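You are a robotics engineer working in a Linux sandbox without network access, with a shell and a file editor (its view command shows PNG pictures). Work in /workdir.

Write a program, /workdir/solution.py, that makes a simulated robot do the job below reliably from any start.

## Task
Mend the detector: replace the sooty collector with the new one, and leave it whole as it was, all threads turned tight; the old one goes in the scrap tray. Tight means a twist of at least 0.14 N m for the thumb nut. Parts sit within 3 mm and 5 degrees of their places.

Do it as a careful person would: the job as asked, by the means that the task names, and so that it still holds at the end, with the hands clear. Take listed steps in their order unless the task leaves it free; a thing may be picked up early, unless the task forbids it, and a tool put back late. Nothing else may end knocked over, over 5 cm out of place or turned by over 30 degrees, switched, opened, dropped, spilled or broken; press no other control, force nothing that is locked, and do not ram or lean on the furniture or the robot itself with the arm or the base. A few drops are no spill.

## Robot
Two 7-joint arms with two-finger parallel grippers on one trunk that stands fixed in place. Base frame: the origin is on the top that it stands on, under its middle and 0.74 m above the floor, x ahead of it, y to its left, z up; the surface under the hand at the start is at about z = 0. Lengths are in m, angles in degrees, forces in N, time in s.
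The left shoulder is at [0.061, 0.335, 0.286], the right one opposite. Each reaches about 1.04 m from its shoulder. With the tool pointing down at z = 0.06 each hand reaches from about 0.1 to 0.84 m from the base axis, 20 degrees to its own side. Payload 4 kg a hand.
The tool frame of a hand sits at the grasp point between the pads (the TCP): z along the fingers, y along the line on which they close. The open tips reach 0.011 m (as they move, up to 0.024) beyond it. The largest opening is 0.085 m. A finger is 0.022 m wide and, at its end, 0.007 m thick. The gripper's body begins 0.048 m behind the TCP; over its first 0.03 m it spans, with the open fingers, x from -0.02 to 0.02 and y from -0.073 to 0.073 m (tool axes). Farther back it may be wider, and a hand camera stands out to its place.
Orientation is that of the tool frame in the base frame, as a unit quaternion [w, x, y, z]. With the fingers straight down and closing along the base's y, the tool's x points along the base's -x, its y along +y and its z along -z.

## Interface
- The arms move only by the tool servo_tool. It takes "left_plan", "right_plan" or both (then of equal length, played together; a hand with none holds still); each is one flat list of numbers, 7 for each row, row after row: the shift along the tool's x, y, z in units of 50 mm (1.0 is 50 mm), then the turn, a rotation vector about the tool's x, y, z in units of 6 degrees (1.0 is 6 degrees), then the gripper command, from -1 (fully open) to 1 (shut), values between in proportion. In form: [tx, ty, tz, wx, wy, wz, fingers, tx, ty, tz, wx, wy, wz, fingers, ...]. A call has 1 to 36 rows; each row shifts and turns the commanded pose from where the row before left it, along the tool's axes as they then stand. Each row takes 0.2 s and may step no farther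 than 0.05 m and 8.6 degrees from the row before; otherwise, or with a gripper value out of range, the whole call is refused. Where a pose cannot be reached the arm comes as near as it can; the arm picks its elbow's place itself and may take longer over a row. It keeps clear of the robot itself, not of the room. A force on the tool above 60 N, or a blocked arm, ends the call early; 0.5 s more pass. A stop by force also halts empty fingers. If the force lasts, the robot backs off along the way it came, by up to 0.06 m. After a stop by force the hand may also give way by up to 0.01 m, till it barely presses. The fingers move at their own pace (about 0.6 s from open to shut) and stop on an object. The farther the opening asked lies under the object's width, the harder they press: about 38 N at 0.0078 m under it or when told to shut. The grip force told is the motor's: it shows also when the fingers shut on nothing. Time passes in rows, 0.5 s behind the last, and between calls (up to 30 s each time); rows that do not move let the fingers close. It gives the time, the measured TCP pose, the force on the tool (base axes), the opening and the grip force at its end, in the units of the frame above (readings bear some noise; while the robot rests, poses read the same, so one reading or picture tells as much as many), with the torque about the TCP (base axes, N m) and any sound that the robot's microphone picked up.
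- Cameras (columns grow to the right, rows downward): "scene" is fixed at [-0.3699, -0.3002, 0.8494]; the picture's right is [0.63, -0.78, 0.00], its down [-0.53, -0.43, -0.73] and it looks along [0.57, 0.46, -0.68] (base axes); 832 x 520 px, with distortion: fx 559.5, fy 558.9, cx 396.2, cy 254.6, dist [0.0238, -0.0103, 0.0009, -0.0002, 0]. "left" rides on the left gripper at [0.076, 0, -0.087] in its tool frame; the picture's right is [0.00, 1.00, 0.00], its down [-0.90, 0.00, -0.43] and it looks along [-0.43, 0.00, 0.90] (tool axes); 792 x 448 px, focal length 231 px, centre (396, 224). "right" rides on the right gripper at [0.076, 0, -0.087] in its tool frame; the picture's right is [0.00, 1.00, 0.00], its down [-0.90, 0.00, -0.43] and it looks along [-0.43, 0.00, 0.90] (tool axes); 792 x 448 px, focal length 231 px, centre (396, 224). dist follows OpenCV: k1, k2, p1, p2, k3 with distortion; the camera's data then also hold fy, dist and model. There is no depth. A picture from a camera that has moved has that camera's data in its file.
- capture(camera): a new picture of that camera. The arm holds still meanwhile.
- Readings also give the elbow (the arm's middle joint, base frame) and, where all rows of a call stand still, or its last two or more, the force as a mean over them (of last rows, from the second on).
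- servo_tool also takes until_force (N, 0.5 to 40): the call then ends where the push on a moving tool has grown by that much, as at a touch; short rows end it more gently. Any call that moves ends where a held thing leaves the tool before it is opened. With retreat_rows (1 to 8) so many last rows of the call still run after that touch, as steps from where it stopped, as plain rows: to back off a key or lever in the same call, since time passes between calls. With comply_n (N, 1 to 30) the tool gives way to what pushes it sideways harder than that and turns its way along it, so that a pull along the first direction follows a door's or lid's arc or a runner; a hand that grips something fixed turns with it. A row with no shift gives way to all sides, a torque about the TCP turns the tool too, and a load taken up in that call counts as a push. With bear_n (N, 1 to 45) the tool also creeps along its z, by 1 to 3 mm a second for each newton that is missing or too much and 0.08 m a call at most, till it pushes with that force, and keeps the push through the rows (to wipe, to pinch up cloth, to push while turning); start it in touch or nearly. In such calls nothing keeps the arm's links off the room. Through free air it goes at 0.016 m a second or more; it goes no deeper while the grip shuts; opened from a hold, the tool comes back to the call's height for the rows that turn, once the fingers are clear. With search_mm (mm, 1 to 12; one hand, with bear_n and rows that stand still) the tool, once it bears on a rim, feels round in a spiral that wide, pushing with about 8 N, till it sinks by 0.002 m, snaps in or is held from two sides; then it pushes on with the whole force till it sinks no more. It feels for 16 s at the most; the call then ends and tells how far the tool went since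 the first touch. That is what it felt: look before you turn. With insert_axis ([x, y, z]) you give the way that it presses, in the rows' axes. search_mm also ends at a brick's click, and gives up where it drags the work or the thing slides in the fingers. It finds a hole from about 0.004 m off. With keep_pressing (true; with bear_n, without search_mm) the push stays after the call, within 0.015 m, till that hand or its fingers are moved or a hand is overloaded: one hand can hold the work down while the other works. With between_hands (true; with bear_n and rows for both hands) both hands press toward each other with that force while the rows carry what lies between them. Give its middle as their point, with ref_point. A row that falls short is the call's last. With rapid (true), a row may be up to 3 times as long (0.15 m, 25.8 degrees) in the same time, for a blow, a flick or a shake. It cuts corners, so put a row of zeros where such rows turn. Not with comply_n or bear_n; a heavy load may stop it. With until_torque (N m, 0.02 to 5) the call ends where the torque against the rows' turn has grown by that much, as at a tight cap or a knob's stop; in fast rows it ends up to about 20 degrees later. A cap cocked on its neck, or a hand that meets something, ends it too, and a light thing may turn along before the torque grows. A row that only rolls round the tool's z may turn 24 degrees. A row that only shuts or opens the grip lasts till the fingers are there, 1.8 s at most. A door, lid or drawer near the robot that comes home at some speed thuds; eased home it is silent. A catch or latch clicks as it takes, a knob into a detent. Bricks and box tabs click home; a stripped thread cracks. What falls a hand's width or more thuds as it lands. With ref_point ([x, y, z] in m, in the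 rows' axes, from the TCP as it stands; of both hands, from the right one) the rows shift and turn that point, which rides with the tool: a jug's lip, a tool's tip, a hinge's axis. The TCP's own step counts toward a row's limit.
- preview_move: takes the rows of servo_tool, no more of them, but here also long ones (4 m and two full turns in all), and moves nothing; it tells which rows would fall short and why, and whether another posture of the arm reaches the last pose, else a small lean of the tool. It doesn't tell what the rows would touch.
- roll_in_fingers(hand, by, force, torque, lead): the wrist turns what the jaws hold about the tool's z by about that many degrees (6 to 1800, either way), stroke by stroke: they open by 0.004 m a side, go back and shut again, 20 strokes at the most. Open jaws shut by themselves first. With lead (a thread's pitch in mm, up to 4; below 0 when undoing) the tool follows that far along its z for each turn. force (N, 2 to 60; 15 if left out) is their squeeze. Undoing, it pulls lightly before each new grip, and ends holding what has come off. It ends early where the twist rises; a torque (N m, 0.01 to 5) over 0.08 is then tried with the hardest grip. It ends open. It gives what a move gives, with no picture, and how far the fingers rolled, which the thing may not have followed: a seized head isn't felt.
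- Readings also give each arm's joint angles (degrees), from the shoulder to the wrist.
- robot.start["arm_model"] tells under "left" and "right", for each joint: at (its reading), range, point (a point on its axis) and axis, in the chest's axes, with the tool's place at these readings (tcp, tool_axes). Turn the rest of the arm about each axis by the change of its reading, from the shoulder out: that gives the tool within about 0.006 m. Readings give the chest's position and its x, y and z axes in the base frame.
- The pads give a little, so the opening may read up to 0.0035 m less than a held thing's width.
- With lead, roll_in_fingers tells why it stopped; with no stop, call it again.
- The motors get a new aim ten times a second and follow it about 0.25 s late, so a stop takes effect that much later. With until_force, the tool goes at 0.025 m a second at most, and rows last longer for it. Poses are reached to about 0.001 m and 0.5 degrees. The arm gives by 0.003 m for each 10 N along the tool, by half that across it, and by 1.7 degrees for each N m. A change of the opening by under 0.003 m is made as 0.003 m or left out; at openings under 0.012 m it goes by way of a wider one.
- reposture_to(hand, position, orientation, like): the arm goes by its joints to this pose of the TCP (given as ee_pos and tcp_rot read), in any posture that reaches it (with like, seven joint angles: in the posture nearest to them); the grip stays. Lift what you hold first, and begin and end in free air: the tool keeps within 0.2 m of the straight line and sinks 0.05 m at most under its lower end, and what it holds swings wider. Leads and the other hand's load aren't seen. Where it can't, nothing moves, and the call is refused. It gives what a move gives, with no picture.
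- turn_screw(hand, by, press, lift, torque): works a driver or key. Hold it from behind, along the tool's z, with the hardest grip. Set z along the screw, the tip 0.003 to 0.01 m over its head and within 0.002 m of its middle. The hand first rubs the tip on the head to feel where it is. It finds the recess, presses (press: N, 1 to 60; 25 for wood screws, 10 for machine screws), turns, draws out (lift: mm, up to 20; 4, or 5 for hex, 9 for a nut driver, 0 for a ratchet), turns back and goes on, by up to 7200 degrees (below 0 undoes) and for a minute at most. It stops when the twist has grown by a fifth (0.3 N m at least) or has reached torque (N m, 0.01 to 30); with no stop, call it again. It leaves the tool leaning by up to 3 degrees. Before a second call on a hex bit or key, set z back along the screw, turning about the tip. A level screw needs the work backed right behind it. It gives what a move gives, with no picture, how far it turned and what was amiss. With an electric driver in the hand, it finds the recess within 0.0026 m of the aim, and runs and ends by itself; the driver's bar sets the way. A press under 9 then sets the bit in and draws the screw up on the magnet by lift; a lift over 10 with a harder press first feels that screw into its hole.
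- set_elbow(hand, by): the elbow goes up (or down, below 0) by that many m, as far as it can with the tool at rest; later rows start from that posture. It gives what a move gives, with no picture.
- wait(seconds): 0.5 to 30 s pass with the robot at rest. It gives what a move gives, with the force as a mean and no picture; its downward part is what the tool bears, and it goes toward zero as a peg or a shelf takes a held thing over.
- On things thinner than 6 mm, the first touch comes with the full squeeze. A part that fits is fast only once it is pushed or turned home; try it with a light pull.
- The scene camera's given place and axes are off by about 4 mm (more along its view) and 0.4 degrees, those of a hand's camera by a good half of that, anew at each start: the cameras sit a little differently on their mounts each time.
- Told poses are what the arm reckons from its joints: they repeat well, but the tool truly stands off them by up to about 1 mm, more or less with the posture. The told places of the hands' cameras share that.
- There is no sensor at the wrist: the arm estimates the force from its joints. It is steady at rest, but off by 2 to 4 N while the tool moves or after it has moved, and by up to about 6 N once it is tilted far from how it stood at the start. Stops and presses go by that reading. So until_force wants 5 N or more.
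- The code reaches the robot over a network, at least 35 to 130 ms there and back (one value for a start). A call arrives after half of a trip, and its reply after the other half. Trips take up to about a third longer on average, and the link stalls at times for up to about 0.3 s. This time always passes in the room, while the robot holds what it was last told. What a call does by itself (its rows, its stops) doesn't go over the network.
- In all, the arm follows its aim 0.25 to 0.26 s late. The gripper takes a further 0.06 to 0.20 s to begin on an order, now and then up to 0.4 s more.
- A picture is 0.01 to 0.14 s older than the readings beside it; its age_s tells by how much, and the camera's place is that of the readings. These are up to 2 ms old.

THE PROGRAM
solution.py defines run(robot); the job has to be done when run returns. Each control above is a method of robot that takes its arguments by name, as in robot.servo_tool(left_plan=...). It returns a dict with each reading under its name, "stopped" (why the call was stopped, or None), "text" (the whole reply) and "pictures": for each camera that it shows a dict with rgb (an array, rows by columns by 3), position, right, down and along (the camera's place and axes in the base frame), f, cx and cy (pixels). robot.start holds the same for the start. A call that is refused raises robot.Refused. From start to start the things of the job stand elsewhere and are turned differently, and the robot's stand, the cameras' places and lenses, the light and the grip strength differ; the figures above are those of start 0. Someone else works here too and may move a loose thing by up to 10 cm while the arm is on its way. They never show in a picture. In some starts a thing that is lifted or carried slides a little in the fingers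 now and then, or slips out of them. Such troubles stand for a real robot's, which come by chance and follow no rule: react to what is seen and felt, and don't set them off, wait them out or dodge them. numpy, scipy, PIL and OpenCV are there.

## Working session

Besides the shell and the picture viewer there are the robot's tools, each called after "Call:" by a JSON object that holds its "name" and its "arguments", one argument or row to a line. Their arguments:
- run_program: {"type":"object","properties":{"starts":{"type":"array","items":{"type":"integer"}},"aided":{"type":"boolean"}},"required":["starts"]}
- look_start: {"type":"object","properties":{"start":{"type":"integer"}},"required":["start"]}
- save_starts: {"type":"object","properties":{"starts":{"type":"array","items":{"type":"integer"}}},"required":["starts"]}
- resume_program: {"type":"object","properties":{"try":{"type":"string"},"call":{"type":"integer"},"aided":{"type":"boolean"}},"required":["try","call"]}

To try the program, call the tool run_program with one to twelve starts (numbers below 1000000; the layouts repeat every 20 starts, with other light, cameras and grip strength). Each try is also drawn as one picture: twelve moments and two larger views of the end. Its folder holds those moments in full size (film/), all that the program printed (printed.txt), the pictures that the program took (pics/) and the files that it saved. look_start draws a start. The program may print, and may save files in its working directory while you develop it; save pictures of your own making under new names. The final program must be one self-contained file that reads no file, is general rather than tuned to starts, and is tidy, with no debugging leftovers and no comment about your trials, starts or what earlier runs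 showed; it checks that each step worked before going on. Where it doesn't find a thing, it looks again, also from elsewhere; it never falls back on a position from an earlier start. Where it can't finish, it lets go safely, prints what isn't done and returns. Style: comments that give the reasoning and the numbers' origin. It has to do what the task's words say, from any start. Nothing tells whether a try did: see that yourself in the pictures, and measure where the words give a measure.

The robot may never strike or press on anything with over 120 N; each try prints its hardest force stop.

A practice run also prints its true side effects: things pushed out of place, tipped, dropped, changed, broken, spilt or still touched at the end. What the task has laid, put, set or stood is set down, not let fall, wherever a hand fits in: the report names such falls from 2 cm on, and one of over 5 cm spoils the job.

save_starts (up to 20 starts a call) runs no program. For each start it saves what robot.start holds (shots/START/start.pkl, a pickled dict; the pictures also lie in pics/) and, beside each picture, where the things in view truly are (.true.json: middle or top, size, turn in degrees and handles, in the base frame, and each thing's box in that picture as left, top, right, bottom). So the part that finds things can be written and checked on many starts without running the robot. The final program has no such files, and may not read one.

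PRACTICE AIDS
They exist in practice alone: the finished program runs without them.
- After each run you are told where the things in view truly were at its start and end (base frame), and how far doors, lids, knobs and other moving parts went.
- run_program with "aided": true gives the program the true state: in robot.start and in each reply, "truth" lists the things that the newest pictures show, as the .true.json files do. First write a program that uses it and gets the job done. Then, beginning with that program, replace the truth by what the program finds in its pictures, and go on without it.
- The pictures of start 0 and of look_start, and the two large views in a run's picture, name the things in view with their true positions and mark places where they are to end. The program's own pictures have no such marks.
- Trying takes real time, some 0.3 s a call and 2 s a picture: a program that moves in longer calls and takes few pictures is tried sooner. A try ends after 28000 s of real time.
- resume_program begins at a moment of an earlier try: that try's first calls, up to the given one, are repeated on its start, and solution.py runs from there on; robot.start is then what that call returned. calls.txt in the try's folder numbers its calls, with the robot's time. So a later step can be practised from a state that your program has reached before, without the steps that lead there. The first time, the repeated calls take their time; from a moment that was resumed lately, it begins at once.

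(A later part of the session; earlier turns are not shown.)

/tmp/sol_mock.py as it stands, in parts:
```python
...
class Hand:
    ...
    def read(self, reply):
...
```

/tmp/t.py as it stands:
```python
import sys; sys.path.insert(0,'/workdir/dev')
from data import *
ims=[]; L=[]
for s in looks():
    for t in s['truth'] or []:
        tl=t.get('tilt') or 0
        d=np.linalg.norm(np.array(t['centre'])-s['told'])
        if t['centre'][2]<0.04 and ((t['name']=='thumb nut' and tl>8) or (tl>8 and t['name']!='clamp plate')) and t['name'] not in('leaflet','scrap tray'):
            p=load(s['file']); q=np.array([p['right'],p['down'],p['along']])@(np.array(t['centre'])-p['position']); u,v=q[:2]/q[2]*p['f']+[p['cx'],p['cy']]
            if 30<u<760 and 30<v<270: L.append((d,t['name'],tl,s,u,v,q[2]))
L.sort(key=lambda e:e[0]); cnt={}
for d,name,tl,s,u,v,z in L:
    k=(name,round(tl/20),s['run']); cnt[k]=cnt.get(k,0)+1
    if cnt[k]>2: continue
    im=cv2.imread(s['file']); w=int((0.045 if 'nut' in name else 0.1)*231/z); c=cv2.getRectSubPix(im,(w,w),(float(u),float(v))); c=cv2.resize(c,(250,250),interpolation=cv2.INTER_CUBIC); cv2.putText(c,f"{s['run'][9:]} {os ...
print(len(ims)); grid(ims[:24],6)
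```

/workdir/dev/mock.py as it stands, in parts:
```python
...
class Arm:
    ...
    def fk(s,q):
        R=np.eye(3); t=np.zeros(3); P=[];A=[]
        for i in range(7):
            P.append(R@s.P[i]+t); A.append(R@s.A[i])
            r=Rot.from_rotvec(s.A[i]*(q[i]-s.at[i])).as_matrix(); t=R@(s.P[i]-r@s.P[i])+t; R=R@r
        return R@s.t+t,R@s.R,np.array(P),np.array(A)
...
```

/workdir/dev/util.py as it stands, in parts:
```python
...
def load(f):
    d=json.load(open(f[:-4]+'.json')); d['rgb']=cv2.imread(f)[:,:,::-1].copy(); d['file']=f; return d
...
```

View /tmp/a.png

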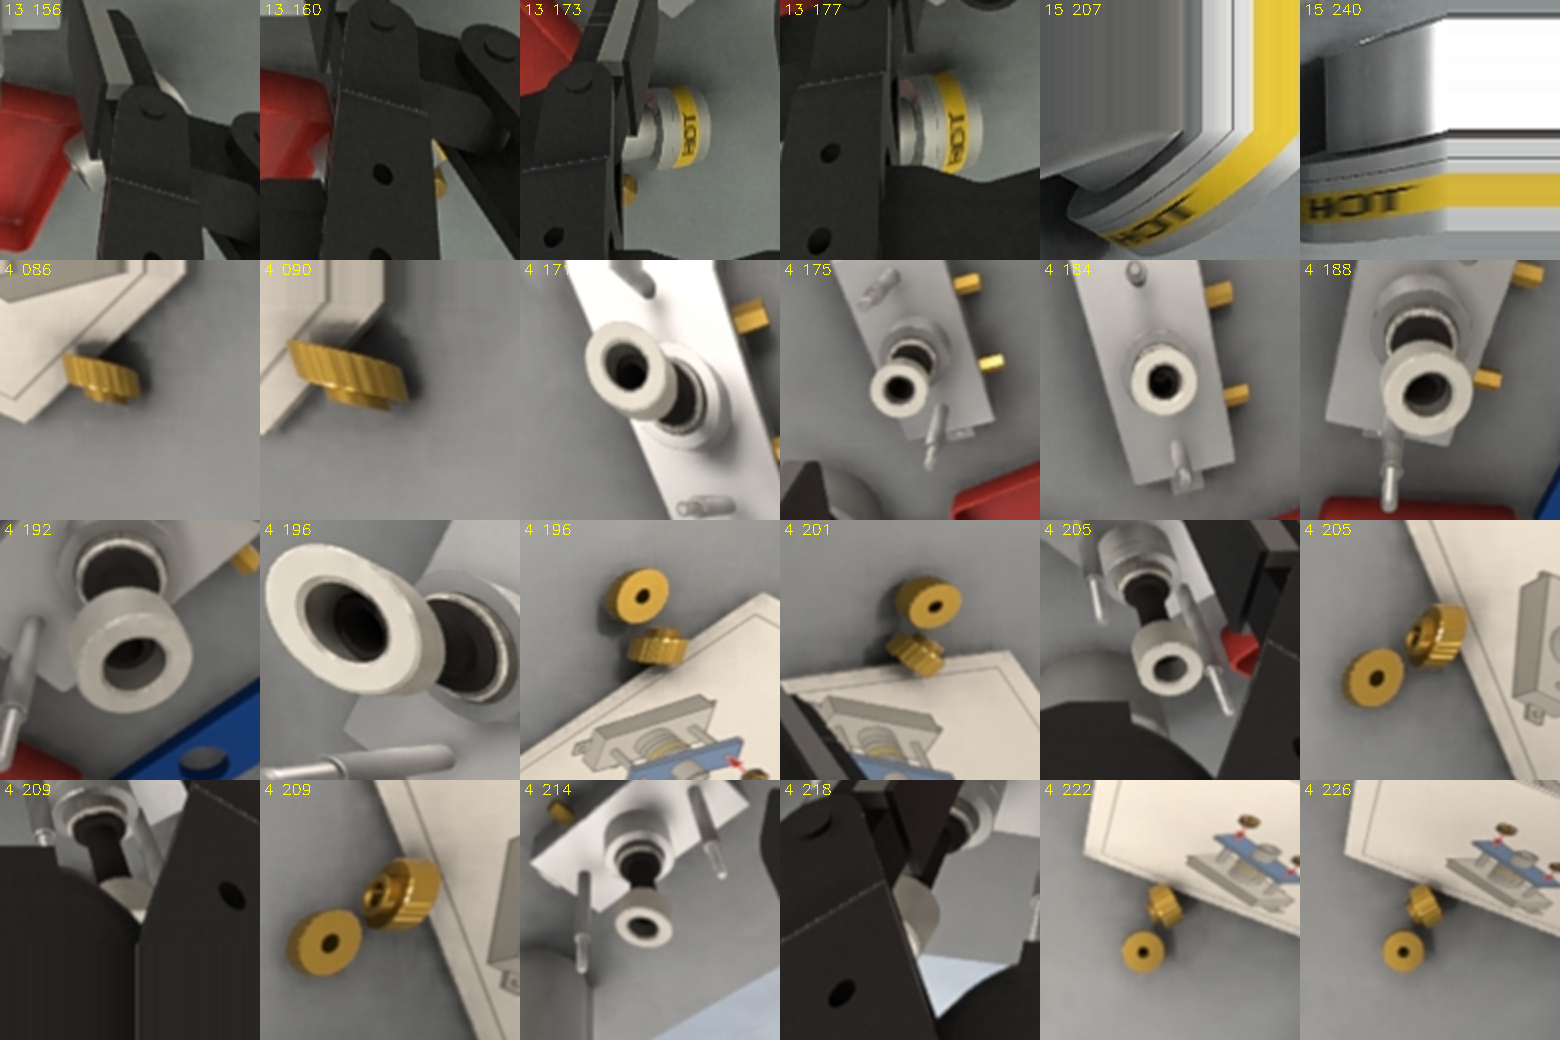

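```bash
cd /workdir && sed -i "s/        tl=t.get('tilt') or 0/        if 'centre' not in t: continue\n        tl=t.get('tilt') or 0/" /tmp/t.py && python /tmp/t.py
```

```text
10
```

View /tmp/a.png

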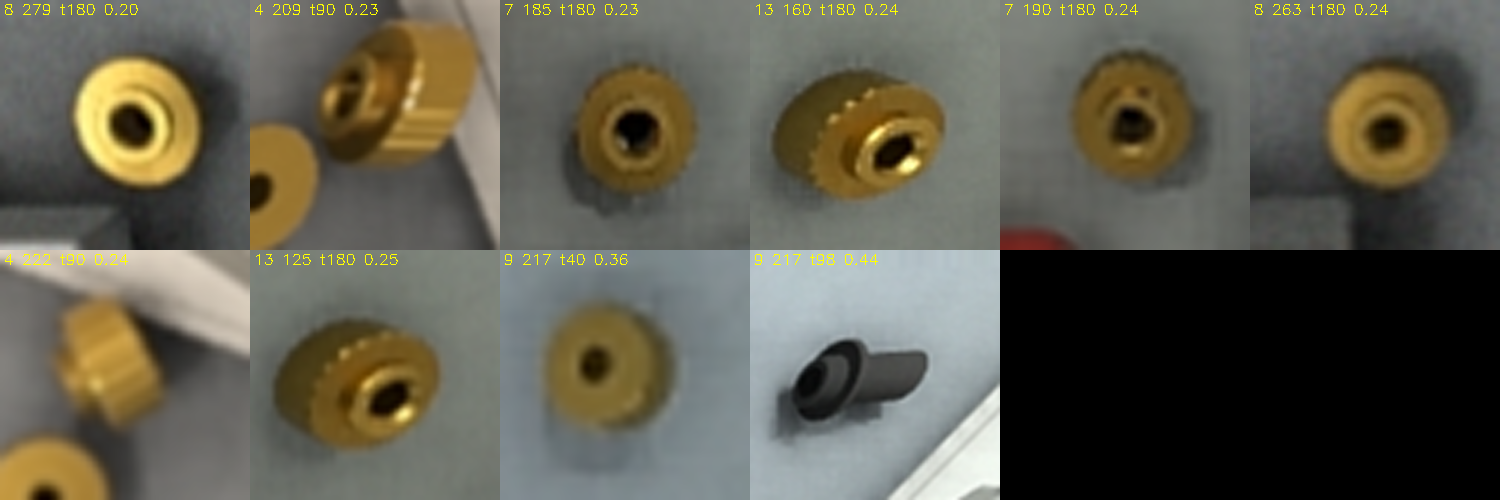

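```bash
cd /workdir && cat > /tmp/t.py <<'EOF'
import sys,pickle; sys.path.insert(0,'/workdir/dev')
import numpy as np
from scipy.spatial.transform import Rotation as Rot
from scipy.optimize import least_squares
exec(open('/workdir/dev/mock.py').read().split("class Arm:")[1].split("class Robot:")[0].join(["class Arm:",""]))
for n in range(20):
    st=pickle.load(open(f'/workdir/shots/{n}/start.pkl','rb'))
    idle=max(("left","right"),key=lambda s:abs(st[s+"_ee_pos"][1])); w='left' if idle=='right' else 'right'
    print(n,idle,st[idle+'_ee_pos'],st[idle+'_joint angles'],st[idle+'_elbow'],'|',st[w+'_ee_pos'],st['chest position'])
    if n in(0,19):
        a=Arm(st['arm_model'][idle],np.array(st['chest position'])); sg=1 if idle=='left' else -1
        print(st['arm_model'][idle]['range'])
        for el in ((0.061,0.60,0.6),(0.0,0.55,0.6)):
          goal=np.array([0.33,sg*0.60,0.40]); el=np.array(el)*[1,sg,1]
          def res(q):
            t,r,P,A=a.fk(q); return np.r_[t-goal,r[:,2]-[0,0,-1],0.02*(P[3]-el),1e-3*q[6]]
          q=least_squares(res,a.at,bounds=(a.lim[:,0],a.lim[:,1])).x; t,r,P,A=a.fk(q); print('   ',np.degrees(q).round(),P[3].round(3),t.round(3),np.degrees(np.arctan2(-r[0,1],r[1,1])).round())
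EOF
python /tmp/t.py
```

```text
0 left [0.4346, 0.4521, 0.3963] [13.4, 12.1, 41.3, 78.9, -8.0, 91.9, -153.1] [0.1521, 0.315, 0.6958] | [0.374, 0.0408, 0.2975] [0.0001, 0.0, 0.2856]
[[-175.0, 175.0], [-126.0, 126.0], [-175.0, 175.0], [2.0, 145.0], [-175.0, 175.0], [-117.0, 117.0], [-175.0, 175.0]]
    [ -92.   42. -106.   78.   44.  110.   -0.] [0.035 0.609 0.6  ] [0.33 0.6  0.4 ] 179.0
    [-95.  36. -97.  78.  37. 104.   0.] [0.027 0.569 0.631] [0.33 0.6  0.4 ] -173.0
1 left [0.4057, 0.5594, 0.3788] [-11.9, 14.4, 29.8, 78.0, -7.1, 89.4, -139.0] [0.1639, 0.358, 0.6931] | [0.3758, 0.0148, 0.3097] [0.0001, 0.0001, 0.2859]
2 left [0.4314, 0.5441, 0.3124] [-4.6, 18.2, 35.6, 86.5, -10.7, 78.7, -139.1] [0.1939, 0.3472, 0.684] | [0.3758, 0.0138, 0.3365] [-0.0001, 0.0, 0.2857]
3 left [0.3335, 0.4896, 0.3797] [-26.7, 0.3, 3.8, 92.9, 0.0, 86.8, -149.6] [0.0599, 0.3359, 0.707] | [0.4592, 0.0259, 0.3606] [-0.0, -0.0001, 0.2857]
4 left [0.366, 0.4481, 0.3725] [-3.3, 1.5, 18.7, 93.0, -0.5, 85.5, -158.0] [0.0731, 0.3362, 0.7061] | [0.3761, 0.0123, 0.367] [-0.0001, -0.0, 0.2857]
5 left [0.428, 0.4579, 0.3826] [15.7, 11.8, 45.0, 82.2, -8.4, 89.3, -151.3] [0.1488, 0.3119, 0.697] | [0.4572, -0.0504, 0.3714] [0.0, -0.0, 0.2859]
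6 left [0.4586, 0.5423, 0.3538] [-2.7, 21.1, 39.0, 75.6, -13.1, 87.8, -139.8] [0.2149, 0.344, 0.677] | [0.3768, 0.0014, 0.3441] [-0.0001, -0.0001, 0.2858]
7 left [0.4182, 0.4667, 0.3462] [11.3, 10.9, 40.2, 89.3, -7.1, 82.5, -150.7] [0.1439, 0.3199, 0.698] | [0.3728, 0.0506, 0.3203] [-0.0001, -0.0001, 0.2858]
8 left [0.4137, 0.4622, 0.3032] [29.4, 15.9, 65.0, 97.3, -14.9, 76.2, -141.7] [0.1701, 0.278, 0.6889] | [0.3737, 0.0389, 0.3255] [0.0, 0.0001, 0.2858]
9 left [0.3685, 0.5072, 0.3931] [-2.1, 5.5, 31.8, 85.5, -2.9, 89.7, -146.2] [0.1028, 0.338, 0.7039] | [0.4571, 0.047, 0.3624] [-0.0002, 0.0, 0.2858]
10 left [0.4294, 0.6541, 0.2915] [-29.1, 26.2, 19.9, 76.3, -8.8, 78.9, -131.2] [0.2211, 0.426, 0.6623] | [0.3753, 0.0241, 0.2709] [0.0, 0.0001, 0.2858]
11 left [0.4263, 0.5445, 0.3067] [-9.2, 17.1, 29.0, 87.9, -8.4, 77.1, -141.0] [0.1838, 0.3571, 0.687] | [0.3733, 0.0477, 0.2712] [0.0, 0.0001, 0.2856]
12 left [0.4183, 0.4671, 0.3372] [8.3, 10.8, 36.2, 90.7, -6.5, 80.6, -151.5] [0.1431, 0.3251, 0.6979] | [0.3753, 0.0254, 0.307] [0.0, 0.0001, 0.286]
13 left [0.3986, 0.3691, 0.3157] [-129.0, -41.1, -71.7, 98.3, -38.9, 95.5, -121.8] [0.2289, 0.1052, 0.5989] | [0.3747, -0.0327, 0.3018] [-0.0001, -0.0001, 0.2858]
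14 left [0.3779, 0.5587, 0.3308] [-18.4, 11.4, 21.9, 89.9, -4.3, 79.5, -139.3] [0.1391, 0.362, 0.6981] | [0.3717, 0.0591, 0.2714] [0.0, -0.0002, 0.2857]
15 left [0.4586, 0.5651, 0.3253] [-11.3, 22.2, 29.7, 77.7, -10.8, 83.0, -139.5] [0.217, 0.3682, 0.674] | [0.3696, 0.0696, 0.3931] [0.0, -0.0, 0.2858]
16 left [0.4163, 0.5983, 0.3122] [-21.5, 19.5, 22.5, 82.8, -7.5, 79.1, -135.8] [0.1911, 0.3882, 0.682] | [0.3761, 0.002, 0.3076] [0.0, -0.0001, 0.2858]
17 left [0.4319, 0.616, 0.3165] [-22.5, 22.7, 23.5, 77.6, -8.9, 81.5, -134.3] [0.21, 0.398, 0.6731] | [0.3718, 0.0547, 0.3547] [0.0001, -0.0001, 0.286]
18 left [0.3407, 0.5264, 0.3836] [-21.8, 3.6, 14.6, 88.8, -1.0, 87.7, -143.7] [0.0839, 0.3462, 0.7059] | [0.3753, 0.0283, 0.2714] [-0.0, 0.0001, 0.2859]
19 right [0.3868, -0.4929, 0.3888] [1.8, 7.1, 33.4, 84.8, -3.9, 89.3, -148.5] [0.1151, -0.335, 0.7031] | [0.4551, -0.0647, 0.4011] [0.0, -0.0, 0.2859]
[[-175.0, 175.0], [-126.0, 126.0], [-175.0, 175.0], [2.0, 145.0], [-175.0, 175.0], [-117.0, 117.0], [-175.0, 175.0]]
    [ -92.   43. -106.   78.   44.  110.    0.] [ 0.035 -0.609  0.6  ] [ 0.33 -0.6   0.4 ] -179.0
    [-95.  36. -97.  78.  37. 104.  -0.] [ 0.027 -0.569  0.631] [ 0.33 -0.6   0.4 ] 173.0
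```

```bash
cd /workdir && cat > /tmp/t.py <<'EOF'
import sys,pickle; sys.path.insert(0,'/workdir/dev')
import numpy as np
from scipy.spatial.transform import Rotation as Rot
from scipy.optimize import least_squares
exec(open('/workdir/dev/mock.py').read().split("class Arm:")[1].split("class Robot:")[0].join(["class Arm:",""]))
for n in (0,19):
    st=pickle.load(open(f'/workdir/shots/{n}/start.pkl','rb'))
    idle=max(("left","right"),key=lambda s:abs(st[s+"_ee_pos"][1]))
    a=Arm(st['arm_model'][idle],np.array(st['chest position'])); sg=1 if idle=='left' else -1
    for g in ((0.25,0.68,0.40),(0.30,0.66,0.40)):
      for el in ((0.03,0.57,0.63),):
          goal=np.array(g)*[1,sg,1]; el=np.array(el)*[1,sg,1]
          def res(q):
            t,r,P,A=a.fk(q); return np.r_[t-goal,r[:,2]-[0,0,-1],r[:,1]-[0,1,0],0.02*(P[3]-el)]
          q=least_squares(res,a.at,bounds=(a.lim[:,0],a.lim[:,1])).x; t,r,P,A=a.fk(q); print('   ',np.degrees(q).round(),P[3].round(3),t.round(3))
EOF
python /tmp/t.py
cat > solution.py <<'EOF'
import numpy as np
def run(robot):
    s=robot.start
    idle=max(("left","right"),key=lambda k:abs(s[k+"_ee_pos"][1])); sg=1 if idle=='left' else -1
    try:
        r=robot.reposture_to(hand=idle,position=[0.25,sg*0.68,0.42],orientation=[0,0,1,0],like=[-95,36,-75,70,35,100,-150])
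        print(r[idle+'_elbow'],r[idle+'_joint angles'],r[idle+'_ee_pos'],r['time_s'],r['stopped'])
    except robot.Refused as e: print('refused',e)
EOF
```

```text
    [-108.   36.  -93.   75.   37.  104. -155.] [-0.028  0.556  0.63 ] [0.25 0.68 0.4 ]
    [ -99.   36.  -91.   73.   37.  104. -161.] [0.01  0.567 0.63 ] [0.3  0.66 0.4 ]
    [-108.   36.  -93.   75.   37.  104. -155.] [-0.028 -0.556  0.63 ] [ 0.25 -0.68  0.4 ]
    [ -99.   36.  -91.   73.   37.  104. -161.] [ 0.01  -0.567  0.63 ] [ 0.3  -0.66  0.4 ]
```

Call:
{"name": "run_program", "arguments": {
  "starts": [13,19,8,10,3,15],
  "aided": true
}}

```text
start 13: the program ran to its end; ended at 4 s after 1 calls; force stops 0; side effects: none; picture: runs/022_start13/film.png
truly, at the start (base frame, m): new collector middle [0.084, 0.199, 0.022], turned 22.0 degrees; detector chimney middle [0.138, 0.085, 0.083], turned -90.0 degrees; clamp plate middle [0.138, 0.085, 0.085], turned -90.0 degrees; thumb nut middle [0.138, 0.135, 0.097], turned -90.0 degrees; thumb nut middle [0.138, 0.035, 0.097], turned -90.0 degrees; scrap tray top [0.137, -0.103, 0.004], turned 73.0 degrees; leaflet middle [0.446, 0.186, 0.133], turned -84.0 degrees; scrap tray middle [0.137, -0.103, 0.013], turned 73.0 degrees
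truly, at the end (base frame, m): new collector middle [0.084, 0.199, 0.022], turned 22.0 degrees; detector chimney middle [0.138, 0.085, 0.083], turned -90.0 degrees; clamp plate middle [0.138, 0.085, 0.085], turned -90.0 degrees; thumb nut middle [0.138, 0.135, 0.097], turned -90.0 degrees; thumb nut middle [0.138, 0.035, 0.097], turned -90.0 degrees; scrap tray top [0.137, -0.103, 0.004], turned 73.0 degrees; leaflet middle [0.446, 0.186, 0.133], turned -84.0 degrees; scrap tray middle [0.137, -0.103, 0.013], turned 73.0 degrees
[0.007, 0.489, 0.6719] [-105.1, 24.3, -71.7, 70.9, 23.4, 100.2, -140.6] [0.2496, 0.6803, 0.42] 3.9 None

start 19: the program ran to its end; ended at 6 s after 1 calls; force stops 0; side effects: none; picture: runs/022_start19/film.png
truly, at the start (base frame, m): new collector middle [0.148, 0.03, 0.022], turned 59.0 degrees; detector chimney middle [0.062, -0.135, 0.083], turned 90.0 degrees; clamp plate middle [0.062, -0.135, 0.085], turned 90.0 degrees; thumb nut middle [0.062, -0.185, 0.097], turned 90.0 degrees; thumb nut middle [0.062, -0.085, 0.097], turned 90.0 degrees; sooty collector middle [0.062, -0.135, 0.07], turned 90.0 degrees; scrap tray top [0.082, 0.165, 0.004], turned 90.0 degrees
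truly, at the end (base frame, m): new collector middle [0.148, 0.03, 0.022], turned 59.0 degrees; detector chimney middle [0.062, -0.135, 0.083], turned 90.0 degrees; clamp plate middle [0.062, -0.135, 0.085], turned 90.0 degrees; thumb nut middle [0.062, -0.185, 0.097], turned 90.0 degrees; thumb nut middle [0.062, -0.085, 0.097], turned 90.0 degrees; sooty collector middle [0.062, -0.135, 0.07], turned 90.0 degrees; scrap tray top [0.082, 0.165, 0.004], turned 90.0 degrees
[0.001, -0.4961, 0.6682] [-106.2, 25.5, -75.2, 71.2, 25.1, 100.5, -142.7] [0.2503, -0.6796, 0.4198] 5.6 None

start 8: the program ran to its end; ended at 7 s after 1 calls; force stops 0; side effects: none; picture: runs/022_start8/film.png
truly, at the start (base frame, m): new collector middle [0.231, 0.239, 0.022], turned 154.0 degrees; detector chimney middle [0.138, 0.135, 0.083], turned -90.0 degrees; clamp plate middle [0.138, 0.135, 0.085], turned -90.0 degrees; thumb nut middle [0.138, 0.185, 0.097], turned -90.0 degrees; thumb nut middle [0.138, 0.085, 0.097], turned -90.0 degrees; scrap tray top [0.118, -0.165, 0.004], turned -90.0 degrees; leaflet middle [0.442, 0.056, 0.133], turned -105.0 degrees
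truly, at the end (base frame, m): new collector middle [0.231, 0.239, 0.022], turned 154.0 degrees; detector chimney middle [0.138, 0.135, 0.083], turned -90.0 degrees; clamp plate middle [0.138, 0.135, 0.085], turned -90.0 degrees; thumb nut middle [0.138, 0.185, 0.097], turned -90.0 degrees; thumb nut middle [0.138, 0.085, 0.097], turned -90.0 degrees; scrap tray top [0.118, -0.165, 0.004], turned -90.0 degrees; leaflet middle [0.442, 0.056, 0.133], turned -105.0 degrees
[0.003, 0.4968, 0.668] [-105.7, 25.7, -74.8, 70.9, 25.2, 101.0, -142.4] [0.2499, 0.68, 0.4196] 7.0 None

start 10: the program ran to its end; ended at 5 s after 1 calls; force stops 0; side effects: none; picture: runs/022_start10/film.png
truly, at the start (base frame, m): new collector middle [0.045, -0.105, 0.022], turned 128.0 degrees; detector chimney middle [0.138, 0.185, 0.083], turned -90.0 degrees; clamp plate middle [0.138, 0.185, 0.085], turned -90.0 degrees; thumb nut middle [0.138, 0.235, 0.097], turned -90.0 degrees; thumb nut middle [0.138, 0.135, 0.097], turned -90.0 degrees; scrap tray top [0.181, -0.021, 0.004], turned -95.0 degrees; leaflet middle [0.42, 0.073, 0.133], turned -87.0 degrees; scrap tray middle [0.181, -0.021, 0.013], turned -95.0 degrees
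truly, at the end (base frame, m): new collector middle [0.045, -0.105, 0.022], turned 128.0 degrees; detector chimney middle [0.138, 0.185, 0.083], turned -90.0 degrees; clamp plate middle [0.138, 0.185, 0.085], turned -90.0 degrees; thumb nut middle [0.138, 0.235, 0.097], turned -90.0 degrees; thumb nut middle [0.138, 0.135, 0.097], turned -90.0 degrees; scrap tray top [0.181, -0.021, 0.004], turned -95.0 degrees; leaflet middle [0.42, 0.073, 0.133], turned -87.0 degrees; scrap tray middle [0.181, -0.021, 0.013], turned -95.0 degrees
[0.005, 0.492, 0.6709] [-105.5, 24.7, -73.1, 71.1, 24.1, 100.2, -141.5] [0.2505, 0.6799, 0.4194] 4.9 None

start 3: the program ran to its end; ended at 4 s after 1 calls; force stops 0; side effects: none; picture: runs/022_start3/film.png
truly, at the start (base frame, m): new collector middle [0.258, -0.018, 0.022], turned 24.0 degrees; detector chimney middle [0.138, 0.135, 0.083], turned -90.0 degrees; clamp plate middle [0.138, 0.135, 0.085], turned -90.0 degrees; thumb nut middle [0.138, 0.185, 0.097], turned -90.0 degrees; thumb nut middle [0.138, 0.085, 0.097], turned -90.0 degrees; scrap tray top [0.118, -0.165, 0.004], turned -90.0 degrees; leaflet middle [0.377, 0.252, 0.133], turned -93.0 degrees
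truly, at the end (base frame, m): new collector middle [0.258, -0.018, 0.022], turned 24.0 degrees; detector chimney middle [0.138, 0.135, 0.083], turned -90.0 degrees; clamp plate middle [0.138, 0.135, 0.085], turned -90.0 degrees; thumb nut middle [0.138, 0.185, 0.097], turned -90.0 degrees; thumb nut middle [0.138, 0.085, 0.097], turned -90.0 degrees; scrap tray top [0.118, -0.165, 0.004], turned -90.0 degrees; leaflet middle [0.377, 0.252, 0.133], turned -93.0 degrees
[0.001, 0.4981, 0.6671] [-106.0, 25.8, -75.6, 71.0, 25.7, 100.9, -142.8] [0.2501, 0.6801, 0.4204] 4.3 None

start 15: the program ran to its end; ended at 5 s after 1 calls; force stops 0; side effects: none; picture: runs/022_start15/film.png
truly, at the start (base frame, m): new collector middle [0.162, 0.089, 0.022], turned 103.0 degrees; detector chimney middle [0.038, 0.135, 0.083], turned -90.0 degrees; clamp plate middle [0.038, 0.135, 0.085], turned -90.0 degrees; thumb nut middle [0.038, 0.185, 0.097], turned -90.0 degrees; thumb nut middle [0.038, 0.085, 0.097], turned -90.0 degrees; scrap tray top [0.018, -0.165, 0.004], turned -90.0 degrees; leaflet middle [0.346, 0.171, 0.133], turned -107.0 degrees
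truly, at the end (base frame, m): new collector middle [0.162, 0.089, 0.022], turned 103.0 degrees; detector chimney middle [0.038, 0.135, 0.083], turned -90.0 degrees; clamp plate middle [0.038, 0.135, 0.085], turned -90.0 degrees; thumb nut middle [0.038, 0.185, 0.097], turned -90.0 degrees; thumb nut middle [0.038, 0.085, 0.097], turned -90.0 degrees; scrap tray top [0.018, -0.165, 0.004], turned -90.0 degrees; leaflet middle [0.346, 0.171, 0.133], turned -107.0 degrees
[0.0021, 0.498, 0.667] [-106.0, 25.8, -75.0, 70.9, 25.0, 100.9, -142.3] [0.2503, 0.6796, 0.42] 5.4 None
```

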